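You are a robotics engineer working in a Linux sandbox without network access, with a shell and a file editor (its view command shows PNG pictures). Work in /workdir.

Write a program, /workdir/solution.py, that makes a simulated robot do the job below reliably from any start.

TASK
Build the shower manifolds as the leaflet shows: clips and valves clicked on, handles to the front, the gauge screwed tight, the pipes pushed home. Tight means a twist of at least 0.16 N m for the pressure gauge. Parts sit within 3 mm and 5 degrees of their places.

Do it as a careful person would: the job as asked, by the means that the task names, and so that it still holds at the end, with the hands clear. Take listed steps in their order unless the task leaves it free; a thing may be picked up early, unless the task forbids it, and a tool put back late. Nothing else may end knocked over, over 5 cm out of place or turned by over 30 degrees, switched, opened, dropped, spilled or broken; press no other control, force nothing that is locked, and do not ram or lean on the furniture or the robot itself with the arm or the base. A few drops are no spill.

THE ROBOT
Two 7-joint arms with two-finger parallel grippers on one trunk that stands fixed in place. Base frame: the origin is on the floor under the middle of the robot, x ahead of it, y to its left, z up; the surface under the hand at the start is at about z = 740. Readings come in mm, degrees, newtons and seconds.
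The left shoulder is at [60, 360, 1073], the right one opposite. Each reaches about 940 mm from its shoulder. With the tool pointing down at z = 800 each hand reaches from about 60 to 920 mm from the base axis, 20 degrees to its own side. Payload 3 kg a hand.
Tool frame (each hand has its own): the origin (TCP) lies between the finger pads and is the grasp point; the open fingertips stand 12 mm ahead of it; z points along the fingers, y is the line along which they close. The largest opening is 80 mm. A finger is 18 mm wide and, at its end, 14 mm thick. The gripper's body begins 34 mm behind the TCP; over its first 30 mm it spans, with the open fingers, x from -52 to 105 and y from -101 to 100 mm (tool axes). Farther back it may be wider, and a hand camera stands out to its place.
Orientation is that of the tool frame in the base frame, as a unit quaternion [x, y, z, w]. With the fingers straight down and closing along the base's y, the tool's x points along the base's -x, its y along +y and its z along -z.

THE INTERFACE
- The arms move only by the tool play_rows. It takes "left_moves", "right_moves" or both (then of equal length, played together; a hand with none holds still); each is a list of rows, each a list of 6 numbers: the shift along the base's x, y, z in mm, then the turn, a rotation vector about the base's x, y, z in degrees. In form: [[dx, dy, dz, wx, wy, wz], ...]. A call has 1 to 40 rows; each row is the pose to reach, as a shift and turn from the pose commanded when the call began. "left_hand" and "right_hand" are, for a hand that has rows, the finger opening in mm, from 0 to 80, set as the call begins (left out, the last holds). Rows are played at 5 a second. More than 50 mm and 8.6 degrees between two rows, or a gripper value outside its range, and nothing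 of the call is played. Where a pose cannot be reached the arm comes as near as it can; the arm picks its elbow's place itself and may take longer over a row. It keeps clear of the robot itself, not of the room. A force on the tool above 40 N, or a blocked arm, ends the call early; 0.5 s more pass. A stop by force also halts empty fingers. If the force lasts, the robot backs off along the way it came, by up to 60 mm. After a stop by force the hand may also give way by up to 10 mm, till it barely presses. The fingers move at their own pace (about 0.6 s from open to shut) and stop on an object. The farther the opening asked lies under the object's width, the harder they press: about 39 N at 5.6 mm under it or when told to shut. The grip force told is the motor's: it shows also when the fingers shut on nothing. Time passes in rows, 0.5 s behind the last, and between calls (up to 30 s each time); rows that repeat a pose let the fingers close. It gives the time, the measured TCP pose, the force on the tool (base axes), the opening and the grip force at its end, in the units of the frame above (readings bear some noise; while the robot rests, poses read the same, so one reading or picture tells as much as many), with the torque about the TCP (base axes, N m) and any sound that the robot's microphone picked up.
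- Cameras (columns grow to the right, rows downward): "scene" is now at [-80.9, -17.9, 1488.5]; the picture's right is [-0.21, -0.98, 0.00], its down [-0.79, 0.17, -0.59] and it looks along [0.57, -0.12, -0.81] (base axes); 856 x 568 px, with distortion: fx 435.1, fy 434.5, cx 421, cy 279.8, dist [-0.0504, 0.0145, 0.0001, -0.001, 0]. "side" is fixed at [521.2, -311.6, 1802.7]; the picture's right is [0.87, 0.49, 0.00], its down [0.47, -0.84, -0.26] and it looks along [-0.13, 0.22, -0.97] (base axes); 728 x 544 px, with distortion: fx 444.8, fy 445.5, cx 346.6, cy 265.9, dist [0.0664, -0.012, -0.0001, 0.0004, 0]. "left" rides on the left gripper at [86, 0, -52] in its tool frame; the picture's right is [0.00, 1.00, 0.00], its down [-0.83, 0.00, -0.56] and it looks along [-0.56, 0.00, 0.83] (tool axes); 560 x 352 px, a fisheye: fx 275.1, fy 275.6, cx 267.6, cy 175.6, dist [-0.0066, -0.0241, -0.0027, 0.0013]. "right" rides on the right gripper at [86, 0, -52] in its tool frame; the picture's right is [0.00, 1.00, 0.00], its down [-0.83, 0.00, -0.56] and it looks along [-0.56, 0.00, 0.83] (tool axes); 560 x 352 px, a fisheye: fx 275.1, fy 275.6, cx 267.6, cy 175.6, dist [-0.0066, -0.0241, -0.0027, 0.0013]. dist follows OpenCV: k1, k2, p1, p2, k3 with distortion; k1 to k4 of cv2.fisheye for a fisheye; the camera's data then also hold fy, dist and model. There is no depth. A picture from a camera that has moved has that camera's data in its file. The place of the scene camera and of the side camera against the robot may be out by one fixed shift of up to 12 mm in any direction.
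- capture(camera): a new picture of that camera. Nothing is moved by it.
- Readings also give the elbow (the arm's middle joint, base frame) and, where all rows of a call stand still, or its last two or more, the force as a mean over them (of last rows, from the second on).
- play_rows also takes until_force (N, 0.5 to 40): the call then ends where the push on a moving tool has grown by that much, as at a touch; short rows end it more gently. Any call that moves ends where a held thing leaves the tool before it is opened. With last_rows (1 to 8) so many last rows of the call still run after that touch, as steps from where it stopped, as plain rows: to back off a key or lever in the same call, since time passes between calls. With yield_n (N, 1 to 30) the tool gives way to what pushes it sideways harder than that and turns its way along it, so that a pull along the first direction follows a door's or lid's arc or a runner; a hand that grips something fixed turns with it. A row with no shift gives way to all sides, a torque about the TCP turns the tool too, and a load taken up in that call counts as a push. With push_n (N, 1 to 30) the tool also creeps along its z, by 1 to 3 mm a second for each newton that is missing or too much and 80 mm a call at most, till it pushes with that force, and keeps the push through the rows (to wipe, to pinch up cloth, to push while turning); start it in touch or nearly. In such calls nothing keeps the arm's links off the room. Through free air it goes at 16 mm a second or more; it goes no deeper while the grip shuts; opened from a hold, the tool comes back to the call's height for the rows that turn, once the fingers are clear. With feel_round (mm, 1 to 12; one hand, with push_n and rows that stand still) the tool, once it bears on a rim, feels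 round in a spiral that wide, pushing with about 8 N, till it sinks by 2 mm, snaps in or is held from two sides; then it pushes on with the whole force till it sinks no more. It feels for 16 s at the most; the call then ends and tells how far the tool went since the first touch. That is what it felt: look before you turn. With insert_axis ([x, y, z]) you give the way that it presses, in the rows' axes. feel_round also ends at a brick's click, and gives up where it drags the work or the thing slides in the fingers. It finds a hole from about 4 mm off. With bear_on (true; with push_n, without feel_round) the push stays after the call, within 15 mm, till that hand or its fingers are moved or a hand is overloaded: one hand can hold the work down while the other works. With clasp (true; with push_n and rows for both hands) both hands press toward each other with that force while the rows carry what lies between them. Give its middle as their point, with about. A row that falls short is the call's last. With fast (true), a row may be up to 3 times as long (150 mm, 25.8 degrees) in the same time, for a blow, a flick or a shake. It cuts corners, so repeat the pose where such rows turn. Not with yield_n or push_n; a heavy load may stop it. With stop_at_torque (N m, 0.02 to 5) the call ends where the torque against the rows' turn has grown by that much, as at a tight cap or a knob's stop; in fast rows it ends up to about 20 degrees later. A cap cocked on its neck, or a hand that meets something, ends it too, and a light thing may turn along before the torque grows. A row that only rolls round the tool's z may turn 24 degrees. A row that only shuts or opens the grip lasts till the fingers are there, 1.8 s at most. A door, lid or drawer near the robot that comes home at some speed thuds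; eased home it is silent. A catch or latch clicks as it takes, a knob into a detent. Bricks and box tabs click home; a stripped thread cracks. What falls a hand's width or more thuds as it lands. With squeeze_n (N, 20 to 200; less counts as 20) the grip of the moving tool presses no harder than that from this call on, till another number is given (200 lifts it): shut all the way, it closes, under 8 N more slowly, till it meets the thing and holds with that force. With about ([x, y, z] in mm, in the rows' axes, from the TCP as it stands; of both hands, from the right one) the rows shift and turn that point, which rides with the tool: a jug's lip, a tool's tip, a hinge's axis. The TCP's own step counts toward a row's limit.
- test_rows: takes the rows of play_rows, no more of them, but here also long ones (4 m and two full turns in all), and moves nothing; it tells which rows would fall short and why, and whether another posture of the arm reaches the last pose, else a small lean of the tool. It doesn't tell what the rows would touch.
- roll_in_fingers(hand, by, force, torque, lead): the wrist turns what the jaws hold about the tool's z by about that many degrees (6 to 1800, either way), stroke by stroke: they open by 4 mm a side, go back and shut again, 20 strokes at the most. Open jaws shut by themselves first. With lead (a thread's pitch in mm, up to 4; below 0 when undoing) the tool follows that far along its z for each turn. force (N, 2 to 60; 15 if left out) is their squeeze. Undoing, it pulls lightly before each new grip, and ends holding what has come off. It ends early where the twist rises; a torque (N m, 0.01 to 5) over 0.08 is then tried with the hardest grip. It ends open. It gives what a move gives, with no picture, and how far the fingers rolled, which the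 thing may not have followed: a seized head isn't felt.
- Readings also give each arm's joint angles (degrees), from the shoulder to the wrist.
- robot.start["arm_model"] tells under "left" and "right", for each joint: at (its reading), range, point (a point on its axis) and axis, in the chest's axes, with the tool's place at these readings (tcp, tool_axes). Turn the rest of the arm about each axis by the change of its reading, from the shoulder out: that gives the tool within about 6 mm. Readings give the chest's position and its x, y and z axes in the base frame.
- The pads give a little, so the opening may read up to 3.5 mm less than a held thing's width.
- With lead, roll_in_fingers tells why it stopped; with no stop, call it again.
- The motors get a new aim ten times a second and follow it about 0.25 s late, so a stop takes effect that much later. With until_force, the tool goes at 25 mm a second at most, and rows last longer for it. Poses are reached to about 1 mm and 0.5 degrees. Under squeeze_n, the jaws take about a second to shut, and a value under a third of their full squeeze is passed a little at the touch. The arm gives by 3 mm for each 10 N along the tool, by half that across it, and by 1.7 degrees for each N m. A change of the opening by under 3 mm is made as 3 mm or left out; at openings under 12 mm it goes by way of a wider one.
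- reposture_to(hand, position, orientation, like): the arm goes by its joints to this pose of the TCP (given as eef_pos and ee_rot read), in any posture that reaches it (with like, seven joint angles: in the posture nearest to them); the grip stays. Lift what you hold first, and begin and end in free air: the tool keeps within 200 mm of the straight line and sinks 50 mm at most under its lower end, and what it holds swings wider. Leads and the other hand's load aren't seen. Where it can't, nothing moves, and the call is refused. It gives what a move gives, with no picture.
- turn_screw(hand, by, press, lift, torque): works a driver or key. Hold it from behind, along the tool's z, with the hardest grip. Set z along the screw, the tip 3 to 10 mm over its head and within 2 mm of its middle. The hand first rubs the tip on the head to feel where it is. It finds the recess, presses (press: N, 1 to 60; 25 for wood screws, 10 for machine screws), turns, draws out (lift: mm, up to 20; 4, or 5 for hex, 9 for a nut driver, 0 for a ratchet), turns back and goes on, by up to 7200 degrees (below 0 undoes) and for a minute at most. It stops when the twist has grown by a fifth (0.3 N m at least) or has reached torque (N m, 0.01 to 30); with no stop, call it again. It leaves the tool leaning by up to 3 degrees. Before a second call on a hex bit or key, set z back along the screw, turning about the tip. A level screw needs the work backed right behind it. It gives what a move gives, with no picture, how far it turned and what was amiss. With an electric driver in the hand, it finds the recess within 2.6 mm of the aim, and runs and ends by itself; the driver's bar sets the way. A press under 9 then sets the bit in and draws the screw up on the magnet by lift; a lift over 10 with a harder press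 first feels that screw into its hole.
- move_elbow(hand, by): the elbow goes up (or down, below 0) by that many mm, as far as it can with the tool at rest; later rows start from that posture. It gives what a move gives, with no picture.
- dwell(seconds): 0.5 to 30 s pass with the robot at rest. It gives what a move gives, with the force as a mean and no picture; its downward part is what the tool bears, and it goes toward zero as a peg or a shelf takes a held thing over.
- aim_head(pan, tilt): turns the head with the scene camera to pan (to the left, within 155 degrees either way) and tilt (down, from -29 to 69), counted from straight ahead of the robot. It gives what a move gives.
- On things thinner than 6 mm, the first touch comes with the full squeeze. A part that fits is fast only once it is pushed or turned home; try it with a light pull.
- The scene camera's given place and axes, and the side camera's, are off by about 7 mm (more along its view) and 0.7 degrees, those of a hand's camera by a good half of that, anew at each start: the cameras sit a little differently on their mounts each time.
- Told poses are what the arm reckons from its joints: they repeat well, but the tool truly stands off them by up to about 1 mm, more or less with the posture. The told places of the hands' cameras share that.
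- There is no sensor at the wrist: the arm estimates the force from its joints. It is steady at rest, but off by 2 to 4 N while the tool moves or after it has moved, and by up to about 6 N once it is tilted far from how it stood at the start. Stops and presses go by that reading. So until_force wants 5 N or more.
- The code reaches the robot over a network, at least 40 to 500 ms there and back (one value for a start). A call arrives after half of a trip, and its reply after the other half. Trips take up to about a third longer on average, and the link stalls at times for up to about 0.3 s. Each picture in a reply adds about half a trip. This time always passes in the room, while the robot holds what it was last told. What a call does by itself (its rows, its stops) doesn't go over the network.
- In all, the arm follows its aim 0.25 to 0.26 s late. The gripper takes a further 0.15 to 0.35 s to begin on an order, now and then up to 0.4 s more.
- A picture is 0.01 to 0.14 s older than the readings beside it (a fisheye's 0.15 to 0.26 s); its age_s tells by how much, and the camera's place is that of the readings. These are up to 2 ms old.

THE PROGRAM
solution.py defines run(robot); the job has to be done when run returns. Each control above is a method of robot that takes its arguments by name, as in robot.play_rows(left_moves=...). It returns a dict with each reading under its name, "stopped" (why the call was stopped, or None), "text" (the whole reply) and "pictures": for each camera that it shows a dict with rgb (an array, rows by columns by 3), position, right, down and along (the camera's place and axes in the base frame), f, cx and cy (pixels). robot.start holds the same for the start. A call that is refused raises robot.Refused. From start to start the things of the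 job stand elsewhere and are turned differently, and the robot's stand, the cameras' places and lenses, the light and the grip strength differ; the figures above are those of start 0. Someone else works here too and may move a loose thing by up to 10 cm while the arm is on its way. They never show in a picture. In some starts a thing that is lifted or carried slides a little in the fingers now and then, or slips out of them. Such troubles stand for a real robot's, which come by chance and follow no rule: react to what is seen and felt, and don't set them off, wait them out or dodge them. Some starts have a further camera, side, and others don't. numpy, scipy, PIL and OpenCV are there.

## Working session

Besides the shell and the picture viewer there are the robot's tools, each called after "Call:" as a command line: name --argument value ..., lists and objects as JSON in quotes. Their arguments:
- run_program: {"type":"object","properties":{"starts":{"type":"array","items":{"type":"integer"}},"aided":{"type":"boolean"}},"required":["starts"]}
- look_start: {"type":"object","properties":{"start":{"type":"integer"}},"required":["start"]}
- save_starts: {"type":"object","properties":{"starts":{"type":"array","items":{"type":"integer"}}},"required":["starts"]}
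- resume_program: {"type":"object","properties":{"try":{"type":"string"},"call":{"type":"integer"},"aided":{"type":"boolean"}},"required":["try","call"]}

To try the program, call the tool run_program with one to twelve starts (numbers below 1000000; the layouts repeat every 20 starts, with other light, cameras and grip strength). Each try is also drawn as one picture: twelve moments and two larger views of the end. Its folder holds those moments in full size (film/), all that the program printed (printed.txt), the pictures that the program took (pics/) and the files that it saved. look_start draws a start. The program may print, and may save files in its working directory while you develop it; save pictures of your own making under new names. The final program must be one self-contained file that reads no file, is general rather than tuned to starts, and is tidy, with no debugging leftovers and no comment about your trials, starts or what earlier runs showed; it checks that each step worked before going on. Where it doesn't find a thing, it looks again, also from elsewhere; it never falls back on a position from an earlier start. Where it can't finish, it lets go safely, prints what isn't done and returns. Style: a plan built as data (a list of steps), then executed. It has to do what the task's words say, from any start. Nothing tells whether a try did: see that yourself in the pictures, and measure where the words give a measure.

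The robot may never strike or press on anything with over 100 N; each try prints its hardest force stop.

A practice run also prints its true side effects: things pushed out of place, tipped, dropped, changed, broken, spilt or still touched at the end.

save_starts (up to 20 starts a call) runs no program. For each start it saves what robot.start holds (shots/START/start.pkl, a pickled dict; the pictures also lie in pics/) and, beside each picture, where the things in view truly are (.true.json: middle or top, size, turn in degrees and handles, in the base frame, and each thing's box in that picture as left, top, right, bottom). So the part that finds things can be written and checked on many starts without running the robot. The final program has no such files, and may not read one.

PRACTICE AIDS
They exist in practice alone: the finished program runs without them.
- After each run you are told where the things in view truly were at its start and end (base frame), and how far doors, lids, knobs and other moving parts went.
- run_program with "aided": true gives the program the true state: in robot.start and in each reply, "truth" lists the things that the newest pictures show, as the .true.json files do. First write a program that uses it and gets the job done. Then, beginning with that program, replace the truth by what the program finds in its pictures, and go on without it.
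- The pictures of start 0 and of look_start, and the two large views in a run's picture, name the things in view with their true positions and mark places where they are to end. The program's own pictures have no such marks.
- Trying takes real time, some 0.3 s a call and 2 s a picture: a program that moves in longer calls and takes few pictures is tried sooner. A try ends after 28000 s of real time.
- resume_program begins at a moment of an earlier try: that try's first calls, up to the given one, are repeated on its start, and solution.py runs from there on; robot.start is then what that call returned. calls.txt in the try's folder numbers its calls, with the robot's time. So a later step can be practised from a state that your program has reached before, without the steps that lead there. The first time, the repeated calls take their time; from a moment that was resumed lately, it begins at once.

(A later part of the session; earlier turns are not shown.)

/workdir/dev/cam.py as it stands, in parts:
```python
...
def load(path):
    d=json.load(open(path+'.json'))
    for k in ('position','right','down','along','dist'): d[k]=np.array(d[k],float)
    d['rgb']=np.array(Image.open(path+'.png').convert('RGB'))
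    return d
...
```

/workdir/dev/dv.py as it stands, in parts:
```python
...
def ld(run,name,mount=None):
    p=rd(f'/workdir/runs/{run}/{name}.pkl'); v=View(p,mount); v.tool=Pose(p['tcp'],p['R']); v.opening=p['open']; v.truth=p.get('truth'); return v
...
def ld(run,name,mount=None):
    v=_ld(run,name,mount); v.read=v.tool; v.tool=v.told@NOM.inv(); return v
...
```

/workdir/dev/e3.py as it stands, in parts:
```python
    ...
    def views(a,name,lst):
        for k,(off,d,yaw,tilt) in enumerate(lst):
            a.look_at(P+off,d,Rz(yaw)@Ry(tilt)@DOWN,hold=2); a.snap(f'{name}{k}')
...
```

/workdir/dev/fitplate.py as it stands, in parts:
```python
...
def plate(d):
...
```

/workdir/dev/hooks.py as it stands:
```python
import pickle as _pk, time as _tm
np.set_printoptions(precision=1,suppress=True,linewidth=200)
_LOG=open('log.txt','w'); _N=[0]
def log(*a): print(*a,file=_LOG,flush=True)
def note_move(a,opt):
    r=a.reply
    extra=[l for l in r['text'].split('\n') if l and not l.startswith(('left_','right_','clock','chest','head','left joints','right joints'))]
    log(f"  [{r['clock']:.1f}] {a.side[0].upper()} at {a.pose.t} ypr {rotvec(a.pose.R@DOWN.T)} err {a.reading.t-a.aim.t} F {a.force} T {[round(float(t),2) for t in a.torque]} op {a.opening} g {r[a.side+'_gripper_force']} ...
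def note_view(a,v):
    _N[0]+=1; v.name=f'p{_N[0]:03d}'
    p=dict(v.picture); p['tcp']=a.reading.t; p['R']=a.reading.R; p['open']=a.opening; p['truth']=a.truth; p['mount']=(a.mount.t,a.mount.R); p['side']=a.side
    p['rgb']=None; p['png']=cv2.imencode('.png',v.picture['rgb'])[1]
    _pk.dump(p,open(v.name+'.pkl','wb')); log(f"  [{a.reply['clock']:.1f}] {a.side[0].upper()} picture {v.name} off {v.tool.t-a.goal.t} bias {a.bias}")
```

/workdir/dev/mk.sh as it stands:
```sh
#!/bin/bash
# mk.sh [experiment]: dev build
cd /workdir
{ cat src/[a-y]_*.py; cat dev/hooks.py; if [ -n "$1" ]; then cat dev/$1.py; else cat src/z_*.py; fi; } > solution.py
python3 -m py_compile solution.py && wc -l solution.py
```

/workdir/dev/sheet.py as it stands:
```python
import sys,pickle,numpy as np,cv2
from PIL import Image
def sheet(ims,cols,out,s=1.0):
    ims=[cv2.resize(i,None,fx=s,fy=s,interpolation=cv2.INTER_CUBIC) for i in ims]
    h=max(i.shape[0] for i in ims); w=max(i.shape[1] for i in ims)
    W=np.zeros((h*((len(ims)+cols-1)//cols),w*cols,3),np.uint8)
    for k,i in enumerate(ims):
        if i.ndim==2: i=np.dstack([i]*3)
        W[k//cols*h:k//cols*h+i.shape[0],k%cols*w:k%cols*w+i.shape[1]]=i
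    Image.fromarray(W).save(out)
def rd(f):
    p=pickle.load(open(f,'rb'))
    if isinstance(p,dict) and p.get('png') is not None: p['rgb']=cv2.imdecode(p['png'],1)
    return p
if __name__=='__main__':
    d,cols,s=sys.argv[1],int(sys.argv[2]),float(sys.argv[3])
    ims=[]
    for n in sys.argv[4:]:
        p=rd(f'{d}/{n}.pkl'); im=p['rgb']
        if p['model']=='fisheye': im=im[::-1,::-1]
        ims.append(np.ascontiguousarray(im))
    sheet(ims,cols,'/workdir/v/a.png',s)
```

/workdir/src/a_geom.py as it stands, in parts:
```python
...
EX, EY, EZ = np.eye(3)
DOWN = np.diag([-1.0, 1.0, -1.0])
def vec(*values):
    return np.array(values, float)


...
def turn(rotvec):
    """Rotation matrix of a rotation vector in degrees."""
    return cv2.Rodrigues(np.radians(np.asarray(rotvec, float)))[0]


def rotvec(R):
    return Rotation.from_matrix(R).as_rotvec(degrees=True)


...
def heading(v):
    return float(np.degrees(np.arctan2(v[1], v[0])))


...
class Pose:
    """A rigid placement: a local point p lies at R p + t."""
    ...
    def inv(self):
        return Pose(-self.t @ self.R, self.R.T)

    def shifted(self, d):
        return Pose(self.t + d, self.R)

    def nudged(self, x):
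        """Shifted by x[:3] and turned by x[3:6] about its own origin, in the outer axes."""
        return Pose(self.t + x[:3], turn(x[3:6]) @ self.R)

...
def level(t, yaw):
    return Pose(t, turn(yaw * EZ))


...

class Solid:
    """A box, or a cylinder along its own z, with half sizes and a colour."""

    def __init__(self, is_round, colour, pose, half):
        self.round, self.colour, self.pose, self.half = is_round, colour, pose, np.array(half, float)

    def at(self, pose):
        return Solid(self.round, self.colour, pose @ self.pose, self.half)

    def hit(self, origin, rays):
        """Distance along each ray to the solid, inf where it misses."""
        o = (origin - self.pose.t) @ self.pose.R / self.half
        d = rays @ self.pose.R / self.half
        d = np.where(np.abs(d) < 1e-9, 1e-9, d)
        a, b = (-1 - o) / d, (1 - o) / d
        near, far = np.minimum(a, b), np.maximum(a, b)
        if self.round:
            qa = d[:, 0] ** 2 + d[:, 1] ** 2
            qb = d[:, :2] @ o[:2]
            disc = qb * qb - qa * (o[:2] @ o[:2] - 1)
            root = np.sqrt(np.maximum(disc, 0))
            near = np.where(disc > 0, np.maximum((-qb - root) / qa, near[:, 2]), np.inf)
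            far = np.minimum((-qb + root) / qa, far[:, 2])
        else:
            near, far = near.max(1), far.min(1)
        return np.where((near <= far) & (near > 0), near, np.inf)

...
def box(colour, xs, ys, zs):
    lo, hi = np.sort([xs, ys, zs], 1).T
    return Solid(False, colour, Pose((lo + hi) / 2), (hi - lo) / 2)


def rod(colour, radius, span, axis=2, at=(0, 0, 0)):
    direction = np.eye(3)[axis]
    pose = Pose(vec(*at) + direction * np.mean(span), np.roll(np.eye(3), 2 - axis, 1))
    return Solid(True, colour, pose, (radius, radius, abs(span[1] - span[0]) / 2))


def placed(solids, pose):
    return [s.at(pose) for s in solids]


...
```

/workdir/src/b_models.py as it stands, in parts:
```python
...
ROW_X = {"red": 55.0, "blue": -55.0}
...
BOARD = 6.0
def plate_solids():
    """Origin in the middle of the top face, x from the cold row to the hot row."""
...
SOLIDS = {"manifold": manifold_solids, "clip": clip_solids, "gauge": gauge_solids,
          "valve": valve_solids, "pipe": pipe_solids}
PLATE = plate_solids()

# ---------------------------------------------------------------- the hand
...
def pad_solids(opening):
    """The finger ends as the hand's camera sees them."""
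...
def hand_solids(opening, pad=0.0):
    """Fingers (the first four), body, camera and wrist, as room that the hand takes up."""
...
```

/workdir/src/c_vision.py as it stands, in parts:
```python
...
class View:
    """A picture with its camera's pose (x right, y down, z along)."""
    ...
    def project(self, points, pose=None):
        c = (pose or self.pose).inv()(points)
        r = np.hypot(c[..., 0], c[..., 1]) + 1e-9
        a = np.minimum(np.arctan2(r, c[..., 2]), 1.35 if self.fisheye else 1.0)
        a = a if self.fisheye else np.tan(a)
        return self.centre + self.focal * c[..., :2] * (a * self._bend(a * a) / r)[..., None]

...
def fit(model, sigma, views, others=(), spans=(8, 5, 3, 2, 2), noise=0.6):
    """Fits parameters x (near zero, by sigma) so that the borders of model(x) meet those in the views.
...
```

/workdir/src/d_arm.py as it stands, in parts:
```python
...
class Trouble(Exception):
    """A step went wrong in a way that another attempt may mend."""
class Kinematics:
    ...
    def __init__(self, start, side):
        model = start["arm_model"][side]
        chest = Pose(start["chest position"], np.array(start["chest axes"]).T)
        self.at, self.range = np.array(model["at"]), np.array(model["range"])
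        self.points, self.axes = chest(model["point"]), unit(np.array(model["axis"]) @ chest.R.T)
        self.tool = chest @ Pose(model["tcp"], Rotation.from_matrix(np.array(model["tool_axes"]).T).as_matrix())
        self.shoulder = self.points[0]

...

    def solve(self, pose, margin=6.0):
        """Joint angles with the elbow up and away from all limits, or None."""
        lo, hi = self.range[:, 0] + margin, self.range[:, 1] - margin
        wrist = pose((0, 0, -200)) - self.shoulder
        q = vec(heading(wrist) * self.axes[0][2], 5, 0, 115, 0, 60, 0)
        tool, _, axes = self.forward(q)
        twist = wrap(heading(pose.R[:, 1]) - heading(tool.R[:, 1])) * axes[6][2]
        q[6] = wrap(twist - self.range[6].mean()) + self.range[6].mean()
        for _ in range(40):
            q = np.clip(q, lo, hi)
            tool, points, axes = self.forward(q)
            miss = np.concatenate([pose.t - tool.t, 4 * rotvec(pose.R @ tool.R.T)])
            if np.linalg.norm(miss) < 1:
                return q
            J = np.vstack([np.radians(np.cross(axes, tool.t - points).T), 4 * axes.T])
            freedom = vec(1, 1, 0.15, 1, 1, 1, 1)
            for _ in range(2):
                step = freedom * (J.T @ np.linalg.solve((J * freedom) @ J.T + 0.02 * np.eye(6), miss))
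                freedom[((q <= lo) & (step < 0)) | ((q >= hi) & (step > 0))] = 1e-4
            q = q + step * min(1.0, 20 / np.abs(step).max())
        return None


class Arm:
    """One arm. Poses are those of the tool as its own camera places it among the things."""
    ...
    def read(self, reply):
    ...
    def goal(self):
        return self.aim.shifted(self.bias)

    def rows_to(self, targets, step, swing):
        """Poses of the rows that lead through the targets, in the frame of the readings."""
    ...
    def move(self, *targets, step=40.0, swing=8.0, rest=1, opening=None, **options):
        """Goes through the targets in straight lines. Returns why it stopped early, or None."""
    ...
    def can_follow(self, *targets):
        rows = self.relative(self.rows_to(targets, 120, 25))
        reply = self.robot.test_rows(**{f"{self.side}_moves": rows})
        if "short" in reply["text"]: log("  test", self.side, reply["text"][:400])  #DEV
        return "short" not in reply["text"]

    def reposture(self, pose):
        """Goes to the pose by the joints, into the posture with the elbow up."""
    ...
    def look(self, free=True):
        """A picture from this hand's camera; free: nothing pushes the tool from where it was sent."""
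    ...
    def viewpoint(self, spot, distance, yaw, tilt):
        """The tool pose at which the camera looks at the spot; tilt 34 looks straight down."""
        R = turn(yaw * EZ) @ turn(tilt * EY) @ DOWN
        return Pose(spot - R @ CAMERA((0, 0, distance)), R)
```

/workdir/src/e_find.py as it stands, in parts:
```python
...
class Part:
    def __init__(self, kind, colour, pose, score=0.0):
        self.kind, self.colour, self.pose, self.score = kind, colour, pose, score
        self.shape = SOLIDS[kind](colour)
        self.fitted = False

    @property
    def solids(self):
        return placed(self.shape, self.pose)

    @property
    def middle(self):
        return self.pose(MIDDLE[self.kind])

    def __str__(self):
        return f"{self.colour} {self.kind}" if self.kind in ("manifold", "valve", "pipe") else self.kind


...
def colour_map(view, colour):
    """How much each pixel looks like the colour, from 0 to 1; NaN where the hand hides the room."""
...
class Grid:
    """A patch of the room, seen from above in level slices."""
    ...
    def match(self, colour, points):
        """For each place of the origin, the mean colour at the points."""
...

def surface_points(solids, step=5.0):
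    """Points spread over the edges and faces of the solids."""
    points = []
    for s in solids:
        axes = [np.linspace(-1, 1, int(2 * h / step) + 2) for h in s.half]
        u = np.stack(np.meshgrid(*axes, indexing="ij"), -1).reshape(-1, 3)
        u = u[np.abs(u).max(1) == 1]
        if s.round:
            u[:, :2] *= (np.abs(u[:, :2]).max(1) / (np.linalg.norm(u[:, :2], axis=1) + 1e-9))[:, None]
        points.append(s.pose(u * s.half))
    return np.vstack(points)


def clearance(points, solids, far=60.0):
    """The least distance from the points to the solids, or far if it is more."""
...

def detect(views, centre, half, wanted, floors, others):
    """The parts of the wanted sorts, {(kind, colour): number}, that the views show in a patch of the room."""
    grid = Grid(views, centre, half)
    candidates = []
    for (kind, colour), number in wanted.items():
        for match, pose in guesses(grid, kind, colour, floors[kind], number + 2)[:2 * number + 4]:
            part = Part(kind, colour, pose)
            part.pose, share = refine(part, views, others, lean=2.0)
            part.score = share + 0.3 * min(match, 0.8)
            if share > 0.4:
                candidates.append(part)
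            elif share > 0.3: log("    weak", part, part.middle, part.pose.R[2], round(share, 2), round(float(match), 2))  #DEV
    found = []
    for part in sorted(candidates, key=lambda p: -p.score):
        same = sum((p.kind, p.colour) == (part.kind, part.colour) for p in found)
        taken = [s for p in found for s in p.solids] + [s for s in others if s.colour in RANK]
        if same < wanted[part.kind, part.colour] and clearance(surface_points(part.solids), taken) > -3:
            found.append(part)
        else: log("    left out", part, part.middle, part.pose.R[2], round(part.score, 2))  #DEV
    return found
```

```bash
cd /workdir && python3 - <<'E'
import json,pickle,numpy as np
np.set_printoptions(precision=0,suppress=True,linewidth=200)
for s in range(20):
    T={}
    for cam in ('scene','side','left','right'):
        try: J=json.load(open(f'shots/{s}/pics/000_{cam}.true.json'))['things']
        except Exception: continue
        for t in J: T[(t['name'],tuple(t['centre']))]=t
    st=pickle.load(open(f'shots/{s}/start.pkl','rb'))
    c=[t for t in T.values() if t['name']=='cold manifold']
    print(s,len(T),c[0]['centre'] if c else None,np.array(st['left_eef_pos']),np.array(st['right_eef_pos']),st['head pan, tilt'],list(st['pictures']),np.array(st['chest position']))
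    print('    ',[(t['name'][:10],[int(x) for x in t['centre']],int(t['yaw'])) for t in T.values() if t['tilt']>5])
print([k for k in st]); print(st['arm_model']['right']['range'])
E
```

```text
0 16 [461.0, 201.0, 785.0] [ 656.  137. 1018.] [ 534. -230. 1020.] [-12.1, 54.0] ['scene', 'right', 'left', 'side'] [   0.    0. 1073.]
     [('saddle cli', [599, 136, 760], -123)]
1 16 [534.0, 157.0, 785.0] [ 660.  148. 1041.] [ 500. -245. 1016.] [-16.8, 50.3] ['scene', 'right', 'left', 'side'] [  -0.    0. 1073.]
     [('saddle cli', [444, 69, 760], 178)]
2 16 [559.0, 292.0, 785.0] [ 584.  299. 1033.] [ 648. -156. 1055.] [-4.0, 48.9] ['scene', 'right', 'left', 'side'] [   0.    0. 1073.]
     [('saddle cli', [460, 214, 760], 88), ('saddle cli', [702, 207, 760], -5)]
3 16 [434.0, 157.0, 785.0] [ 479.   76. 1051.] [ 552. -332.  992.] [-14.1, 54.4] ['scene', 'right', 'left', 'side'] [  -0.    0. 1073.]
     [('blue push-', [284, -463, 763], 124), ('saddle cli', [388, 67, 760], 117)]
4 16 [474.0, 348.0, 785.0] [417. 345. 992.] [ 546. -122. 1029.] [5.8, 54.4] ['scene', 'right', 'left', 'side'] [  -0.    0. 1073.]
     [('red push-f', [424, -255, 763], -134), ('saddle cli', [374, 274, 760], 146)]
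5 16 [534.0, 307.0, 785.0] [579. 350. 982.] [ 538. -181.  980.] [-3.8, 49.3] ['scene', 'right', 'left', 'side'] [  -0.    0. 1073.]
     [('blue push-', [389, -429, 759], -90), ('saddle cli', [424, 215, 760], -169), ('saddle cli', [675, 217, 760], 144)]
6 16 [514.0, 148.0, 785.0] [ 624.  193. 1042.] [ 312. -695.  978.] [-18.2, 51.5] ['scene', 'right', 'left', 'side'] [  -0.    0. 1073.]
     [('saddle cli', [501, 63, 760], -65), ('saddle cli', [580, 60, 760], -155)]
7 16 [445.0, 199.0, 785.0] [ 580.  191. 1033.] [ 504. -319.  996.] [-16.0, 54.9] ['scene', 'right', 'left', 'side'] [   0.    0. 1073.]
     [('red push-f', [386, -487, 764], 86), ('blue push-', [325, -411, 763], -57), ('saddle cli', [350, 132, 760], -113), ('saddle cli', [426, 117, 760], -10), ('saddle cli', [489, 141, 760], -173)]
8 16 [472.0, 349.0, 785.0] [ 473.  408. 1033.] [ 483.  -42. 1018.] [7.2, 53.2] ['scene', 'right', 'left', 'side'] [   0.   -0. 1073.]
     [('blue push-', [341, -265, 763], 157), ('saddle cli', [516, 291, 760], 57)]
9 16 [471.0, 297.0, 785.0] [483. 286. 980.] [ 552. -214. 1084.] [1.3, 53.5] ['scene', 'right', 'left', 'side'] [   0.   -0. 1073.]
     [('blue push-', [386, -318, 763], 43)]
10 16 [546.0, 148.0, 785.0] [ 406.   64. 1065.] [ 483. -368. 1019.] [-15.7, 48.8] ['scene', 'right', 'left', 'side'] [   0.   -0. 1073.]
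     []
11 16 [522.0, 255.0, 785.0] [ 650.  231. 1087.] [ 499. -247. 1082.] [-8.8, 51.8] ['scene', 'right', 'left', 'side'] [  -0.    0. 1073.]
     [('saddle cli', [563, 166, 760], 48)]
12 16 [526.0, 253.0, 785.0] [ 487.  255. 1081.] [ 550. -192. 1025.] [-10.0, 51.0] ['scene', 'right', 'left', 'side'] [   0.    0. 1073.]
     []
13 16 [469.0, 301.0, 785.0] [558. 370. 980.] [ 558. -150.  999.] [-2.8, 53.2] ['scene', 'right', 'left', 'side'] [  -0.   -0. 1073.]
     [('red push-f', [404, -369, 763], -143)]
14 16 [475.0, 143.0, 785.0] [ 522.  120. 1049.] [ 536. -417. 1072.] [-18.0, 52.9] ['scene', 'right', 'left', 'side'] [   0.   -0. 1073.]
     [('saddle cli', [618, 73, 760], 111)]
15 16 [528.0, 247.0, 785.0] [ 556.  253. 1057.] [ 555. -195. 1026.] [-9.3, 50.9] ['scene', 'right', 'left', 'side'] [   0.   -0. 1073.]
     [('blue push-', [424, -415, 764], 107), ('saddle cli', [428, 166, 760], 18), ('saddle cli', [635, 165, 760], 69)]
16 16 [475.0, 253.0, 785.0] [ 648.  247. 1053.] [ 586. -233.  994.] [-6.5, 51.5] ['scene', 'right', 'left', 'side'] [  -0.   -0. 1073.]
     [('saddle cli', [503, 169, 760], 54)]
17 16 [481.0, 202.0, 785.0] [ 646.  207. 1072.] [ 553. -268. 1052.] [-8.5, 51.6] ['scene', 'right', 'left', 'side'] [   0.    0. 1073.]
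     [('blue push-', [370, -473, 763], -118), ('saddle cli', [543, 141, 760], 125)]
18 16 [430.0, 255.0, 785.0] [ 490.  278. 1052.] [ 540. -226. 1082.] [-7.3, 55.6] ['scene', 'right', 'left', 'side'] [   0.   -0. 1073.]
     [('red push-f', [359, -340, 763], 98)]
19 16 [532.0, 294.0, 785.0] [ 585.  297. 1082.] [ 609. -158. 1008.] [-4.2, 51.1] ['scene', 'right', 'left', 'side'] [  -0.    0. 1073.]
     [('red push-f', [471, -236, 763], 14)]
['stopped', 'text', 'clock', 'left_eef_pos', 'left_ee_rot', 'left_force', 'left_wrist_torque', 'left_opening', 'left_gripper_force', 'left_joint angles', 'left_elbow', 'right_eef_pos', 'right_ee_rot', 'right_force', 'right_wrist_torque', 'right_opening', 'right_gripper_force', 'right_joint angles', 'right_elbow', 'chest position', 'chest axes', 'head pan, tilt', 'pictures', 'arm_model']
[[-164.0, 164.0], [-99.0, 99.0], [-164.0, 164.0], [6.0, 174.0], [-164.0, 164.0], [-33.0, 179.0], [-209.0, 119.0]]
```

```bash
cd /workdir && python3 dev/sheet.py runs/004_start7 3 0.9 rt0 rt1 rt2 lt0 lt1 lt2 rp0 rp2 rp3
```

```text
(no output)
```

View /workdir/v/a.png

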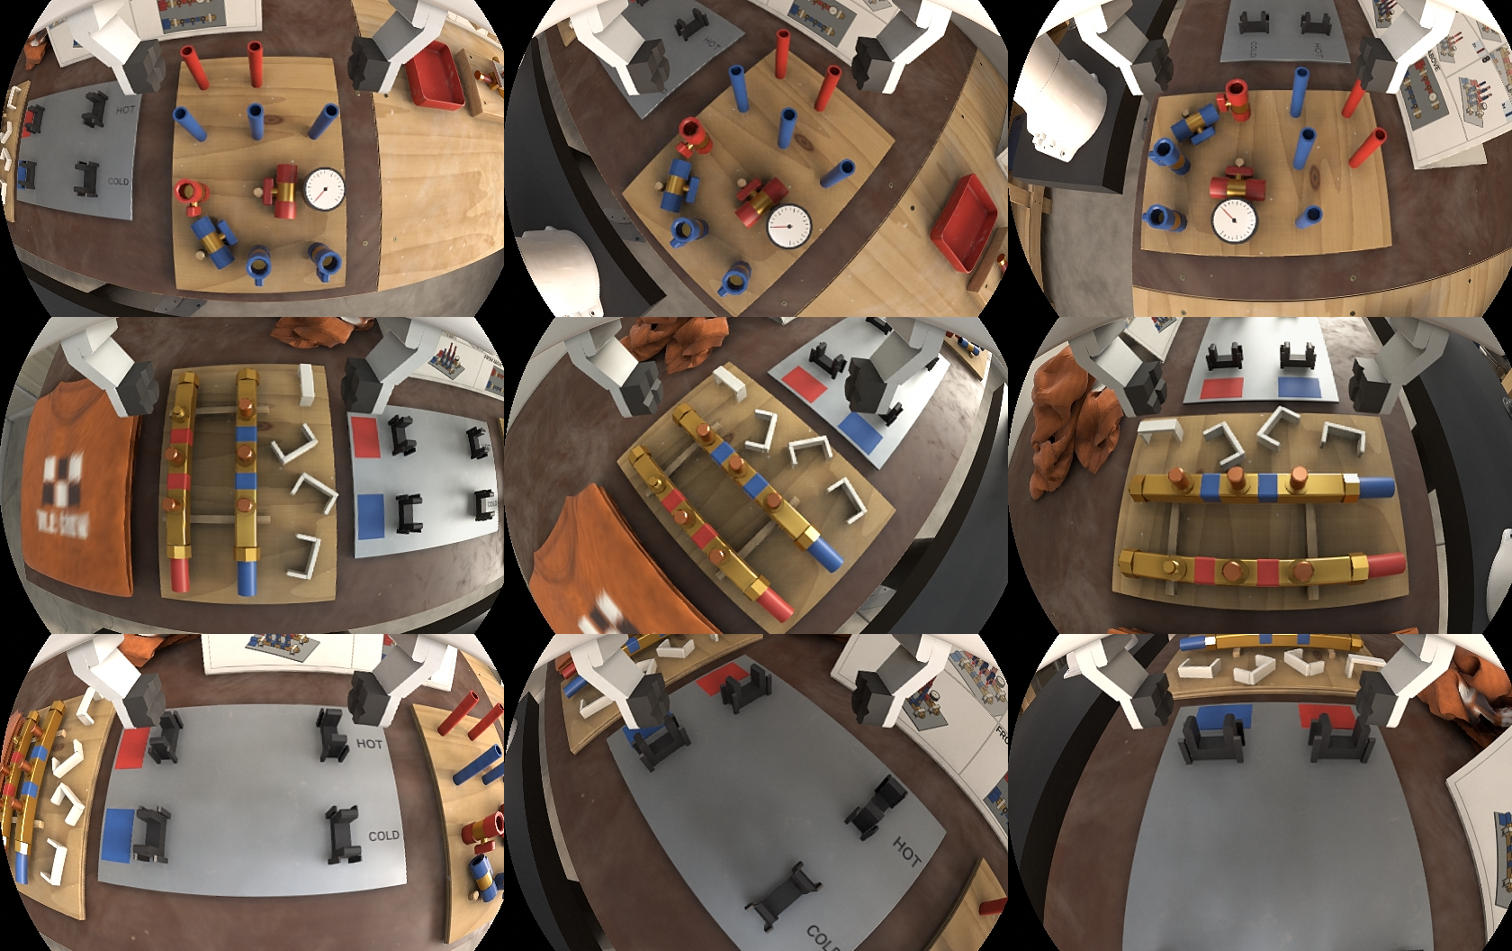

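```bash
cd /workdir && cat > src/f_bench.py <<'E'
# ---------------------------------------------------------------- the table and what is on it

TRAY = vec(165, 115)
TRAY_HEIGHT = 12.0
STOCK = {"left": {("manifold", "red"): 1, ("manifold", "blue"): 1, ("clip", "white"): 4},
         "right": {("gauge", "black"): 1, ("valve", "red"): 2, ("valve", "blue"): 3,
                   ("pipe", "red"): 2, ("pipe", "blue"): 3}}
PEGS = [(x, y) for x in (-110, -30, 45, 120) for y in (75, 0, -75) if x < 100 or y >= 0]
TRAY_FITTINGS = {"left": [box("unseen", (x - 5, x + 5), (-30, 105), (0, 9)) for x in (-56, 84)],
                 "right": [rod("unseen", 5.5, (0, 13), 2, (x, y, 0)) for x, y in PEGS]}


def rim(half, margin, step=12.0):
    """Points round a rectangle about the origin that is wider by the margin."""
    a, b = vec(*half) + margin
    return ([(x, s * b, 0) for x in np.arange(-a, a, step) for s in (-1, 1)]
            + [(s * a, y, 0) for y in np.arange(-b, b, step) for s in (-1, 1)])


def best_place(grid, z, yaws, score):
    """The level pose at which score(turned pose), a map over the grid, is highest, and that score."""
    maps = np.array([score(level((0, 0, z), yaw)) for yaw in yaws])
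    k, i, j = np.unravel_index(np.argmax(maps), maps.shape)
    return level((*grid.xy[i, j], z), yaws[k]), float(maps[k, i, j])


def spot_plate(views, centre, half, z):
    """The plate's rough pose from its red and blue patches."""
    grid = Grid(views, centre, half, 3.0)

    def score(pose):
        maps = [grid.match(colour, pose([(x + a, b, 0) for a in (-22, 0, 22) for b in (134, 145, 156)]))
                - grid.match(colour, pose([(x + a, b, 0) for a, b in ((-42, 145), (42, 145), (0, 175), (0, 70))]))
                for colour, x in ROW_X.items()]
        return np.minimum(*maps) + 0.2 * np.maximum(*maps)

    return best_place(grid, z, np.arange(-20, 21, 2), score)


def spot_tray(views, near, z):
    grid = Grid(views, near, TRAY + 130)
    inside, outside = rim(TRAY, -3) + rim(TRAY, -8), rim(TRAY, 3) + rim(TRAY, 8)
    return best_place(grid, z, np.arange(-8, 8.1, 1),
                      lambda pose: grid.match("wood", pose(inside)) - grid.match("wood", pose(outside)))


def cloth_points(views, centre, half, floor):
    """Points that fill the room which cloth takes up in all the views."""
    grid = Grid(views, centre, half, 6.0)
    for view in views:
        mask = np.nan_to_num(colour_map(view, "cloth")) > 0.5
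        mask = ndimage.binary_fill_holes(ndimage.binary_closing(ndimage.binary_opening(mask), iterations=6))
        view.maps["heap"] = np.where(view.maps["hidden"], np.nan, mask).astype(np.float32)
    points = []
    for z in np.arange(floor + 15, floor + 170, 6):
        seen = grid.seen("heap", z)
        full = ((seen > 0.5).sum(0) >= 2) & ~(seen <= 0.5).any(0)
        points += [(x, y, z) for x, y in grid.xy[ndimage.binary_opening(full)]]
    return np.array(points).reshape(-1, 3)


class Bench:
    """What is known of the things on the table."""

    def __init__(self, plate):
        self.plate, self.trays, self.clutter = plate, {}, np.zeros((0, 3))
        self.loose, self.mounted = [], []

    @property
    def table(self):
        return self.plate.t[2] - BOARD

    def boards(self):
        return [(self.plate, vec(110, 170))] + [(pose, TRAY) for pose in self.trays.values()]

    def floor(self, points):
        """The height of the table, the plate or a tray under each point."""
        z = np.full(np.shape(points)[:-1], self.table)
        for pose, half in self.boards():
            z = np.where((np.abs(pose.inv()(points)[..., :2]) < half).all(-1), pose.t[2], z)
        return z

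    def fittings(self):
        return [s for side, pose in self.trays.items() for s in placed(TRAY_FITTINGS[side], pose)]

    def solids(self, *without):
        """All that may hide a part from a camera."""
        parts = [p for p in self.loose + self.mounted if p not in without]
        return placed(PLATE[2:], self.plate) + [s for p in parts for s in p.solids]

    def obstacles(self, *without):
        """Points on all that a hand must keep clear of."""
        points = [self.clutter, self.plate(PLATE_POINTS), surface_points(self.fittings() + PLATE[:1], 4.0)]
        points += [pose(rim(half, 0, 4.0)) for pose, half in self.boards()]
        return np.vstack(points + [p.points for p in self.loose + self.mounted if p not in without])

    def keep_out_behind(self, pose, depth, ys):
        """Keeps the hands off the leaflet, which leans back behind the work."""
        self.clutter = np.vstack([self.clutter, pose([(depth + 0.4 * z, y, z) for y in np.arange(*ys, 9)
                                                      for z in range(0, 300, 9)])])


E
python3 - <<'E'
import re
p='/workdir/src/e_find.py'; s=open(p).read()
# move point helpers to geometry
i=s.index('def surface_points'); j=s.index('def detect')
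helpers=s[i:j]; s=s[:i]+s[j:]
open(p,'w').write(s)
p='/workdir/src/a_geom.py'; s=open(p).read(); s=s.rstrip('\n')+'\n\n\n'+helpers; open(p,'w').write(s)
p='/workdir/src/b_models.py'; s=open(p).read()
s=s.replace('PLATE = plate_solids()\n','POINTS = {kind: surface_points(solids("red"), 3.5) for kind, solids in SOLIDS.items()}\nPLATE = plate_solids()\nPLATE_POINTS = surface_points([s for s in PLATE if s.colour == "black"], 3.0)\n')
open(p,'w').write(s)
p='/workdir/src/e_find.py'; s=open(p).read()
s=s.replace('''    @property
    def middle(self):''','''    @property
    def points(self):
        return self.pose(POINTS[self.kind])

    @property
    def middle(self):''')
open(p,'w').write(s)
p='/workdir/src/f_bench.py'; s=open(p).read()
s=s.replace('''        points = [self.clutter, self.plate(PLATE_POINTS), surface_points(self.fittings() + PLATE[:1], 4.0)]
''','''        points = [self.clutter, self.plate(PLATE_POINTS)]
        points += [pose(FITTING_POINTS[side]) for side, pose in self.trays.items()]
''').replace('''    def fittings(self):
        return [s for side, pose in self.trays.items() for s in placed(TRAY_FITTINGS[side], pose)]

''','').replace('''TRAY_FITTINGS = {"left": [box("unseen", (x - 5, x + 5), (-30, 105), (0, 9)) for x in (-56, 84)],
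                 "right": [rod("unseen", 5.5, (0, 13), 2, (x, y, 0)) for x, y in PEGS]}''','''FITTING_POINTS = {"left": surface_points([box("wood", (x - 5, x + 5), (-30, 105), (0, 9)) for x in (-56, 84)], 3.0),
                  "right": surface_points([rod("wood", 5.5, (0, 13), 2, (x, y, 0)) for x, y in PEGS], 3.0)}''')
open(p,'w').write(s)
E
cat > dev/t1.py <<'E'
from dv import *
import json,time
for s in range(20):
    st=pickle.load(open(f'../shots/{s}/start.pkl','rb')); v=View(st['pictures']['scene'])
    t0=time.time(); P,sc=spot_plate([v],(500,-50),(300,450),746)
    c=[t for t in json.load(open(f'../shots/{s}/pics/000_side.true.json'))['things']+json.load(open(f'../shots/{s}/pics/000_scene.true.json'))['things'] if t['name']=='cold manifold'][0]['centre']
    x,share,cnt,sp=fit(lambda x:[(v.pose,placed(PLATE,P.nudged(x)))],[8,8,0,0,0,4],[v],spans=(7,5,3,2))
    Q=P.nudged(x)
    print(s,P.t-c,round(heading(P.R[:,0])),round(sc,2),Q.t-c,round(heading(Q.R[:,0]),1),round(share,2),round(time.time()-t0,1))
print({k:len(p) for k,p in POINTS.items()},len(PLATE_POINTS))
for run,pre,c in (('004_start7','rt',(420,-460)),('004_start15','rt',(535,-385)),('004_start7','lt',(460,200))):
    m=pickle.load(open(f'cal_{run}_{pre[0]}.pkl','rb')); V=[ld(run,f'{pre}{k}',Pose(m[0],m[1])) for k in (0,1,2)]
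    t0=time.time(); P,sc=spot_tray(V,vec(*c)+[30,-30],752); print(P.t,heading(P.R[:,0]),sc,time.time()-t0)
C=cloth_points(V,(750,200),(200,250),740); print(C.shape,C.min(0),C.max(0))
ims=[]
for v in V:
    im=v.rgb.astype(np.uint8).copy()
    for q in v.project(C): cv2.circle(im,tuple(q.astype(int)),0,(0,255,0))
    for q in v.project(P(rim(TRAY,0))): cv2.circle(im,tuple(q.astype(int)),1,(0,0,255))
    for q in v.project(P(FITTING_POINTS['left'][::7])): cv2.circle(im,tuple(q.astype(int)),0,(0,0,255))
    ims.append(im[::-1,::-1].copy())
H=np.zeros((352,560),np.uint8)
for x,y,z in C: i,j=int(900-x),int(500-y); H[max(i-3,0):max(i+3,0),j-3:j+3]=np.maximum(H[max(i-3,0):max(i+3,0),j-3:j+3],int((z-740)*1.5))
for x,y,z in P(rim(TRAY,0,2)):
    if 900-x<351: H[int(900-x),int(500-y)]=255
sheet(ims+[H],2,'../v/a.png',1.2)
E
cd dev && python3 t1.py
```

```text
0 [ -12. -317.  -39.] -4 1.2 [  -0.37 -319.18  -39.  ] -0.8 0.63 0.1
1 [  20. -312.  -39.] -2 1.2 [  25.84 -313.95  -39.  ] -0.7 0.91 0.1
2 [  13. -309.  -39.] -2 1.2 [  24.7  -310.34  -39.  ] 0.6 0.59 0.1
3 [  21. -318.  -39.] -4 1.2 [  35.23 -316.63  -39.  ] 0.4 0.57 0.1
4 [  23. -320.  -39.] -2 1.2 [  29.62 -320.81  -39.  ] -0.5 0.97 0.1
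5 [  23. -318.  -39.] -2 1.2 [  29.36 -318.09  -39.  ] -0.0 0.97 0.1
6 [  31. -318.  -39.] -2 1.2 [  37.94 -318.8   -39.  ] -0.0 0.94 0.1
7 [ -11. -300.  -39.] -2 1.2 [  -4.24 -299.57  -39.  ] -0.0 0.96 0.1
8 [   1. -306.  -39.] -4 1.2 [  11.09 -304.94  -39.  ] -0.3 0.98 0.1
9 [  14. -311.  -39.] -2 1.2 [  19.34 -308.34  -39.  ] -0.3 0.99 0.1
10 [   2. -318.  -39.] -2 1.2 [   9.29 -317.3   -39.  ] -0.4 0.95 0.1
11 [ -19. -320.  -39.] -2 1.2 [ -12.26 -316.23  -39.  ] -0.1 0.99 0.1
12 [ -14. -312.  -39.] -2 1.2 [  -4.29 -311.01  -39.  ] -0.0 0.75 0.1
13 [  28. -321.  -39.] -2 1.2 [  35.54 -320.32  -39.  ] 0.1 0.99 0.1
14 [  37. -316.  -39.] -2 1.2 [  46.06 -316.51  -39.  ] 0.5 0.94 0.1
15 [  26. -306.  -39.] -2 1.2 [  32.31 -306.8   -39.  ] -0.5 0.94 0.1
16 [  22. -300.  -39.] -2 1.2 [  27.78 -298.74  -39.  ] 0.2 0.98 0.1
17 [  13. -309.  -39.] -2 1.2 [  23.1  -307.71  -39.  ] 1.2 0.95 0.1
18 [  16. -338.  -39.] -6 1.2 [  31.11 -343.73  -39.  ] -0.9 0.7 0.1
19 [   1. -290.  -39.] -2 1.2 [   6.73 -287.79  -39.  ] 0.1 0.96 0.1
{'manifold': 4248, 'clip': 500, 'gauge': 1528, 'valve': 1322, 'pipe': 672} 4656
[ 415. -461.  752.] 1.0 0.6681749224662781 0.19611406326293945
[ 534. -386.  752.] 2.0 0.7087264060974121 0.1819915771484375
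[451. 203. 752.] 0.0 0.7550973892211914 0.17458415031433105
(2290, 3) [550.  34. 755.] [712. 172. 893.]
```

View /workdir/v/a.png

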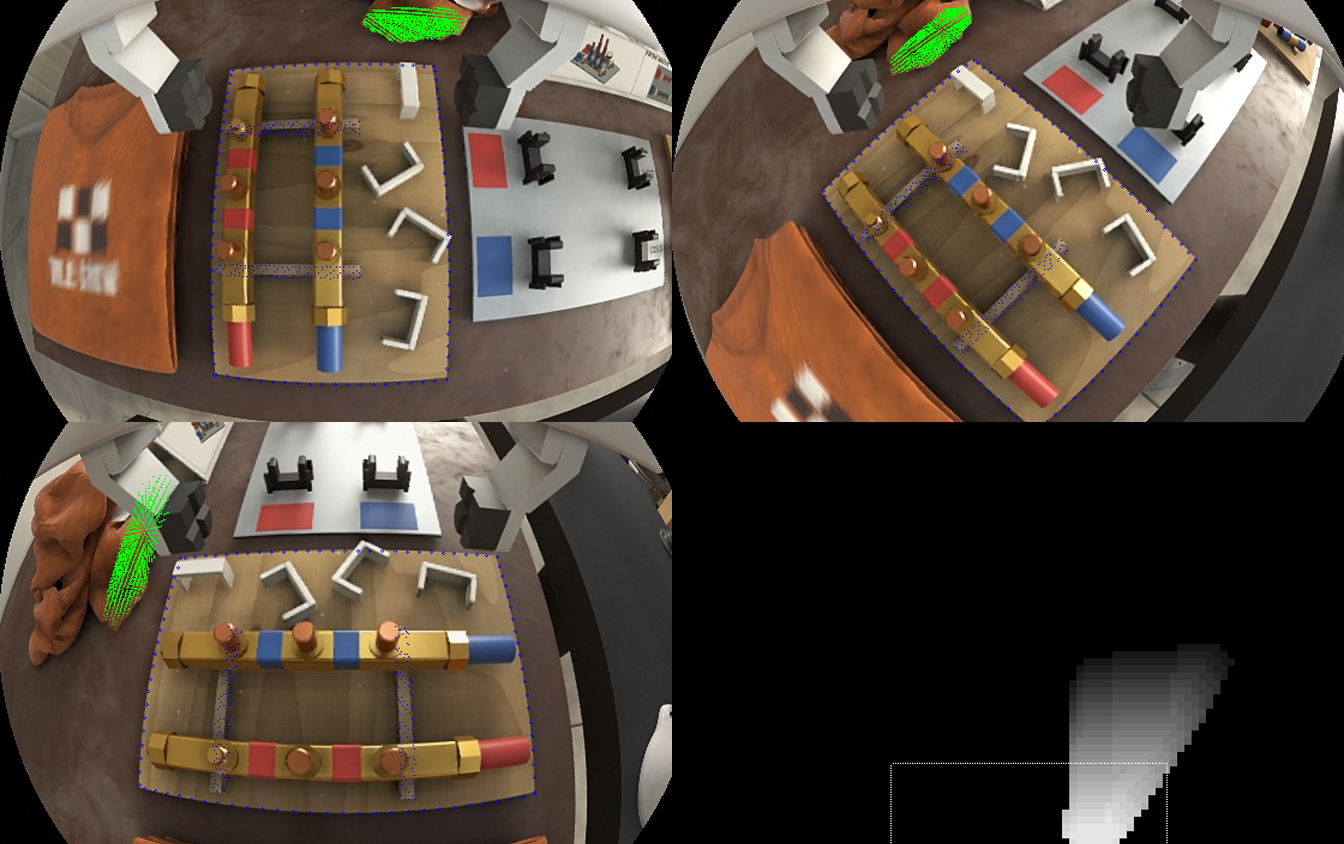

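```bash
cd /workdir && python3 - <<'E'
p='/workdir/src/d_arm.py'; s=open(p).read()
s=s.replace('''        self.at, self.range = np.array(model["at"]), np.array(model["range"])
''','''        self.at, self.range = np.array(model["at"]), np.array(model["range"])
        self.range[2] = (-28, 28)
''').replace('def solve(self, pose, margin=6.0):','def solve(self, pose, margin=4.0):')
open(p,'w').write(s)
E
cat > src/g_move.py <<'E'
# ---------------------------------------------------------------- moving about

class Space:
    """The room that one hand has, with the part that it holds."""

    def __init__(self, bench, points):
        self.bench, self.points = bench, points

    def room(self, solids, far=25.0):
        """The least gap between the solids and anything else."""
        corners = np.vstack([s.corners() for s in solids])
        lo, hi = corners.min(0) - far, corners.max(0) + far
        near = self.points[self.points[:, 2] > lo[2]]
        near = near[((near > lo) & (near < hi)).all(1)]
        gap = min(far, float((corners[:, 2] - self.bench.floor(corners)).min()))
        return clearance(near, solids, gap) if len(near) else gap


def outfit(pose, opening, part=None, grip=None):
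    """The solids of a hand at a pose, with those of the part in it."""
    return placed(hand_solids(opening), pose) + (placed(part.shape, pose @ grip) if part else [])


def raised(pose, height):
    return Pose((pose.t[0], pose.t[1], max(height, pose.t[2])), pose.R)


def facing(yaw, tilt=0.0):
    """A tool that points down, turned by yaw and leaning by tilt with its camera up."""
    return turn(yaw * EZ) @ turn(tilt * EY) @ DOWN


class Crew:
    """The robot with its two arms at the bench."""

    def __init__(self, robot):
        self.robot, self.bench = robot, None
        self.arms = {side: Arm(robot, side) for side in ("left", "right")}

    def other(self, arm):
        return self.arms["left" if arm.side == "right" else "right"]

    def space(self, arm, *without):
        mate = self.other(arm)
        hand = surface_points(outfit(mate.pose, mate.opening, mate.part, mate.grip), 9.0)
        return Space(self.bench, np.vstack([self.bench.obstacles(*without), hand]))

    def parking(self, arm):
        x, y, _ = self.bench.plate.t
        return Pose((max(x - 30, 430), y + 450 * arm.outward, self.bench.table + 250), DOWN)

    def park(self, arm):
        if arm.goal.gap(self.parking(arm))[0] > 30:
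            self.travel(arm, self.parking(arm))

    def travel(self, arm, target, opening=None, margin=14.0):
        """Up as far as needed, across, and down to the target."""
        space, start = self.space(arm), arm.goal
        width = max(arm.opening, opening or 0)
        ends = [space.room(outfit(p, width, arm.part, arm.grip)) for p in (start, target)]
        for height in np.arange(max(start.t[2], target.t[2]), self.bench.table + 460, 15):
            way = [raised(start, height), raised(target, height)]
            poses = [p.shifted(arm.bias) for p in arm.rows_to(way, 18, 9)]
            poses = [p for p in poses if p.t[2] > height - 1]
            if all(space.room(outfit(p, width, arm.part, arm.grip), margin) >= margin for p in poses):
                break
        else:
            raise Trouble(f"no free way for the {arm.side} hand")
        way = [p for p, end in zip(way, (start, target)) if p.gap(end)[0] > 1] + [target]
        if arm.can_follow(*way):
            why = arm.move(*way, opening=opening)
        else:
            height = max(height + 60, self.bench.table + 280)
            why = arm.move(raised(start, height), opening=opening)
            if why in (None, "short"):
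                arm.reposture(raised(target, height))
                why = arm.move(target)
        if why:
            raise Trouble(f"the {arm.side} arm stopped on its way ({why})")

    def glance(self, arm, spot, distance, yaw, tilt):
        """A picture of the spot; yaw counts toward the robot's middle."""
        for more in (0, 12, -12, 24):
            pose = arm.viewpoint(spot, distance, -arm.outward * yaw, tilt + more)
            if arm.kin.solve(pose) is not None and self.space(arm).room(outfit(pose, 80)) > 15:
                self.travel(arm, pose, opening=80)
                return [arm.look()]
        log("  no viewpoint", spot, distance, yaw, tilt)  #DEV
        return []


E
cat > src/h_survey.py <<'E'
# ---------------------------------------------------------------- looking the work over

PLATE_VIEWS = ((260, 0, 15), (230, 45, 5), (210, 90, 0), (260, 90, 28), (230, -45, 10))
TRAY_VIEWS = ((290, 0, 12), (290, 45, 22), (280, 90, 10))
HEAP_VIEWS = ((330, 90, 30), (300, 90, -5), (320, 30, 10))


def find_plate(crew):
    """The plate's rough place, from the head's camera."""
    robot = crew.robot
    picture = robot.start["pictures"]["scene"]
    for pan, tilt in ((-10, 52), (10, 48), (-30, 48), (-10, 38)):
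        view = View(picture)
        plate, score = spot_plate([view], (500, -50), (350, 550), 740 + BOARD)
        x, share, _, _ = fit(lambda x: [(view.pose, placed(PLATE, plate.nudged(x)))], (8, 8, 0, 0, 0, 4), [view])
        if score > 0.8 and share > 0.4:
            return plate.nudged(x)
        for arm in crew.arms.values():
            arm.move(raised(arm.goal, 1080), Pose((430, 520 * arm.outward, 1080), DOWN))
        robot.aim_head(pan=pan, tilt=tilt)
        picture = robot.capture(camera="scene")["pictures"]["scene"]
    raise Trouble("the mounting plate is not to be seen")


def calibrate(crew, arm):
    """Finds from pictures of the plate and the fingers how the camera sits on the hand; gives the plate's pose."""
    plate = crew.bench.plate
    views = [v for way in PLATE_VIEWS for v in crew.glance(arm, plate((0, 20, 0)), *way)]
    bare = [View(v.picture) for v in views]
    plate = spot_plate(views[:1], plate.t[:2], (60, 60), plate.t[2])[0]
    x = fit(lambda x: [(views[0].pose, placed(PLATE, plate.nudged(x)))], (8, 8, 0, 0, 0, 4), views[:1], spans=(12, 8, 5))[0]
    plate, mount = plate.nudged(x), Pose()
    for wobble, spans in ((0, (14, 10, 7, 5)), (0.3, (4, 3, 2))):
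        def model(x):
            cameras = [v.told @ mount.nudged(x[6:12]) for v in views]
            solids = placed(PLATE, plate.nudged(x[:6]))
            return ([(c.shifted(d), solids) for c, d in zip(cameras, x[12:].reshape(-1, 3))]
                    + [(c, placed(pad_solids(80), v.tool)) for c, v in zip(cameras, views)])

        sigma = [9, 9, 4, 0.1, 0.1, 2, 4, 4, 4, 0.5, 0.5, 0.5] + [wobble] * 3 * len(views)
        x, share, _, spread = fit(model, sigma, views + bare, spans=spans)
        plate, mount = plate.nudged(x[:6]), mount.nudged(x[6:12])
        log("  calibrate", arm.side, round(share, 2), plate.t, rotvec(plate.R), mount.t, rotvec(mount.R), x[12:])  #DEV
    if len(views) < 3 or share < 0.6:
        raise Trouble(f"the {arm.side} camera does not make out the plate")
    arm.mount = mount
    return plate


def survey_tray(crew, arm):
    bench = crew.bench
    near = bench.plate((-10, 325 * arm.outward, 0))
    views = [v for way in TRAY_VIEWS for v in crew.glance(arm, near + 25 * EZ, *way)]
    tray, score = spot_tray(views, near[:2], bench.table + TRAY_HEIGHT)
    log("  tray", arm.side, tray.t, round(heading(tray.R[:, 0]), 1), round(score, 2))  #DEV
    if score > 0.3:
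        bench.trays[arm.side] = tray
    else:
        tray = Pose(near, bench.plate.R)
    bench.loose += detect(views, tray.t[:2], TRAY + 55, STOCK[arm.side], bench)
    if arm.side == "left":
        behind = tray((TRAY[0] + 50, -30, 20))
        views += [v for way in HEAP_VIEWS for v in crew.glance(arm, behind, *way)]
        bench.clutter = np.vstack([bench.clutter, cloth_points(views, tray((TRAY[0] + 110, 0, 0))[:2], (130, 240), bench.table)])
    else:
        bench.keep_out_behind(tray, TRAY[0] + 15, (-60, 160))


def survey(crew):
    """Learns where the plate, the trays and the parts are."""
    left, right = crew.arms["left"], crew.arms["right"]
    bench = crew.bench = Bench(find_plate(crew))
    bench.keep_out_behind(bench.plate, 175, (-260, 140))
    crew.park(left)
    bench.plate = calibrate(crew, right)
    survey_tray(crew, right)
    crew.park(right)
    left.shift = bench.plate.t - calibrate(crew, left).t
    left.bias = left.bias + left.shift
    survey_tray(crew, left)


E
python3 - <<'E'
p='/workdir/src/a_geom.py'; s=open(p).read()
s=s.replace('''    def hit(self, origin, rays):''','''    def corners(self):
        return self.pose((RIMS if self.round else CORNERS) * self.half)

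    def hit(self, origin, rays):''').replace('''class Solid:''','''CORNERS = vec(*[(x, y, z) for x in (-1, 1) for y in (-1, 1) for z in (-1, 1)])
RIMS = vec(*[(np.cos(a), np.sin(a), z) for a in np.radians(range(0, 360, 30)) for z in (-1, 1)])


class Solid:''')
open(p,'w').write(s)
p='/workdir/src/g_move.py'; s=open(p).read()
s=s.replace('''        ends = [space.room(outfit(p, width, arm.part, arm.grip)) for p in (start, target)]
''','')
open(p,'w').write(s)
p='/workdir/src/e_find.py'; s=open(p).read()
s=s.replace('def detect(views, centre, half, wanted, floors, others):','def detect(views, centre, half, wanted, bench):')
s=s.replace('''    candidates = []
    for (kind''','''    others, candidates = bench.solids(), []
    floors = {kind: [bench.table + h for h in ((12, 20) if kind == "manifold" else (1, 12))] for kind in SOLIDS}
    for (kind''')
open(p,'w').write(s)
E
cat > dev/e5.py <<'E'
def run(robot):
    crew=Crew(robot); survey(crew)
    for p in crew.bench.loose: log(p,p.middle,p.pose.R[2],round(heading(p.pose.R[:,0]),1),round(p.score,2))
    b=crew.bench; _pk.dump(dict(plate=(b.plate.t,b.plate.R),trays={k:(p.t,p.R) for k,p in b.trays.items()},clutter=b.clutter,arms={k:(a.mount.t,a.mount.R,a.shift) for k,a in crew.arms.items()}),open('bench.pkl','wb'))
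    print(len(b.loose),b.plate.t,crew.arms['left'].shift)
E
dev/mk.sh e5
```

```text
1104 solution.py
```

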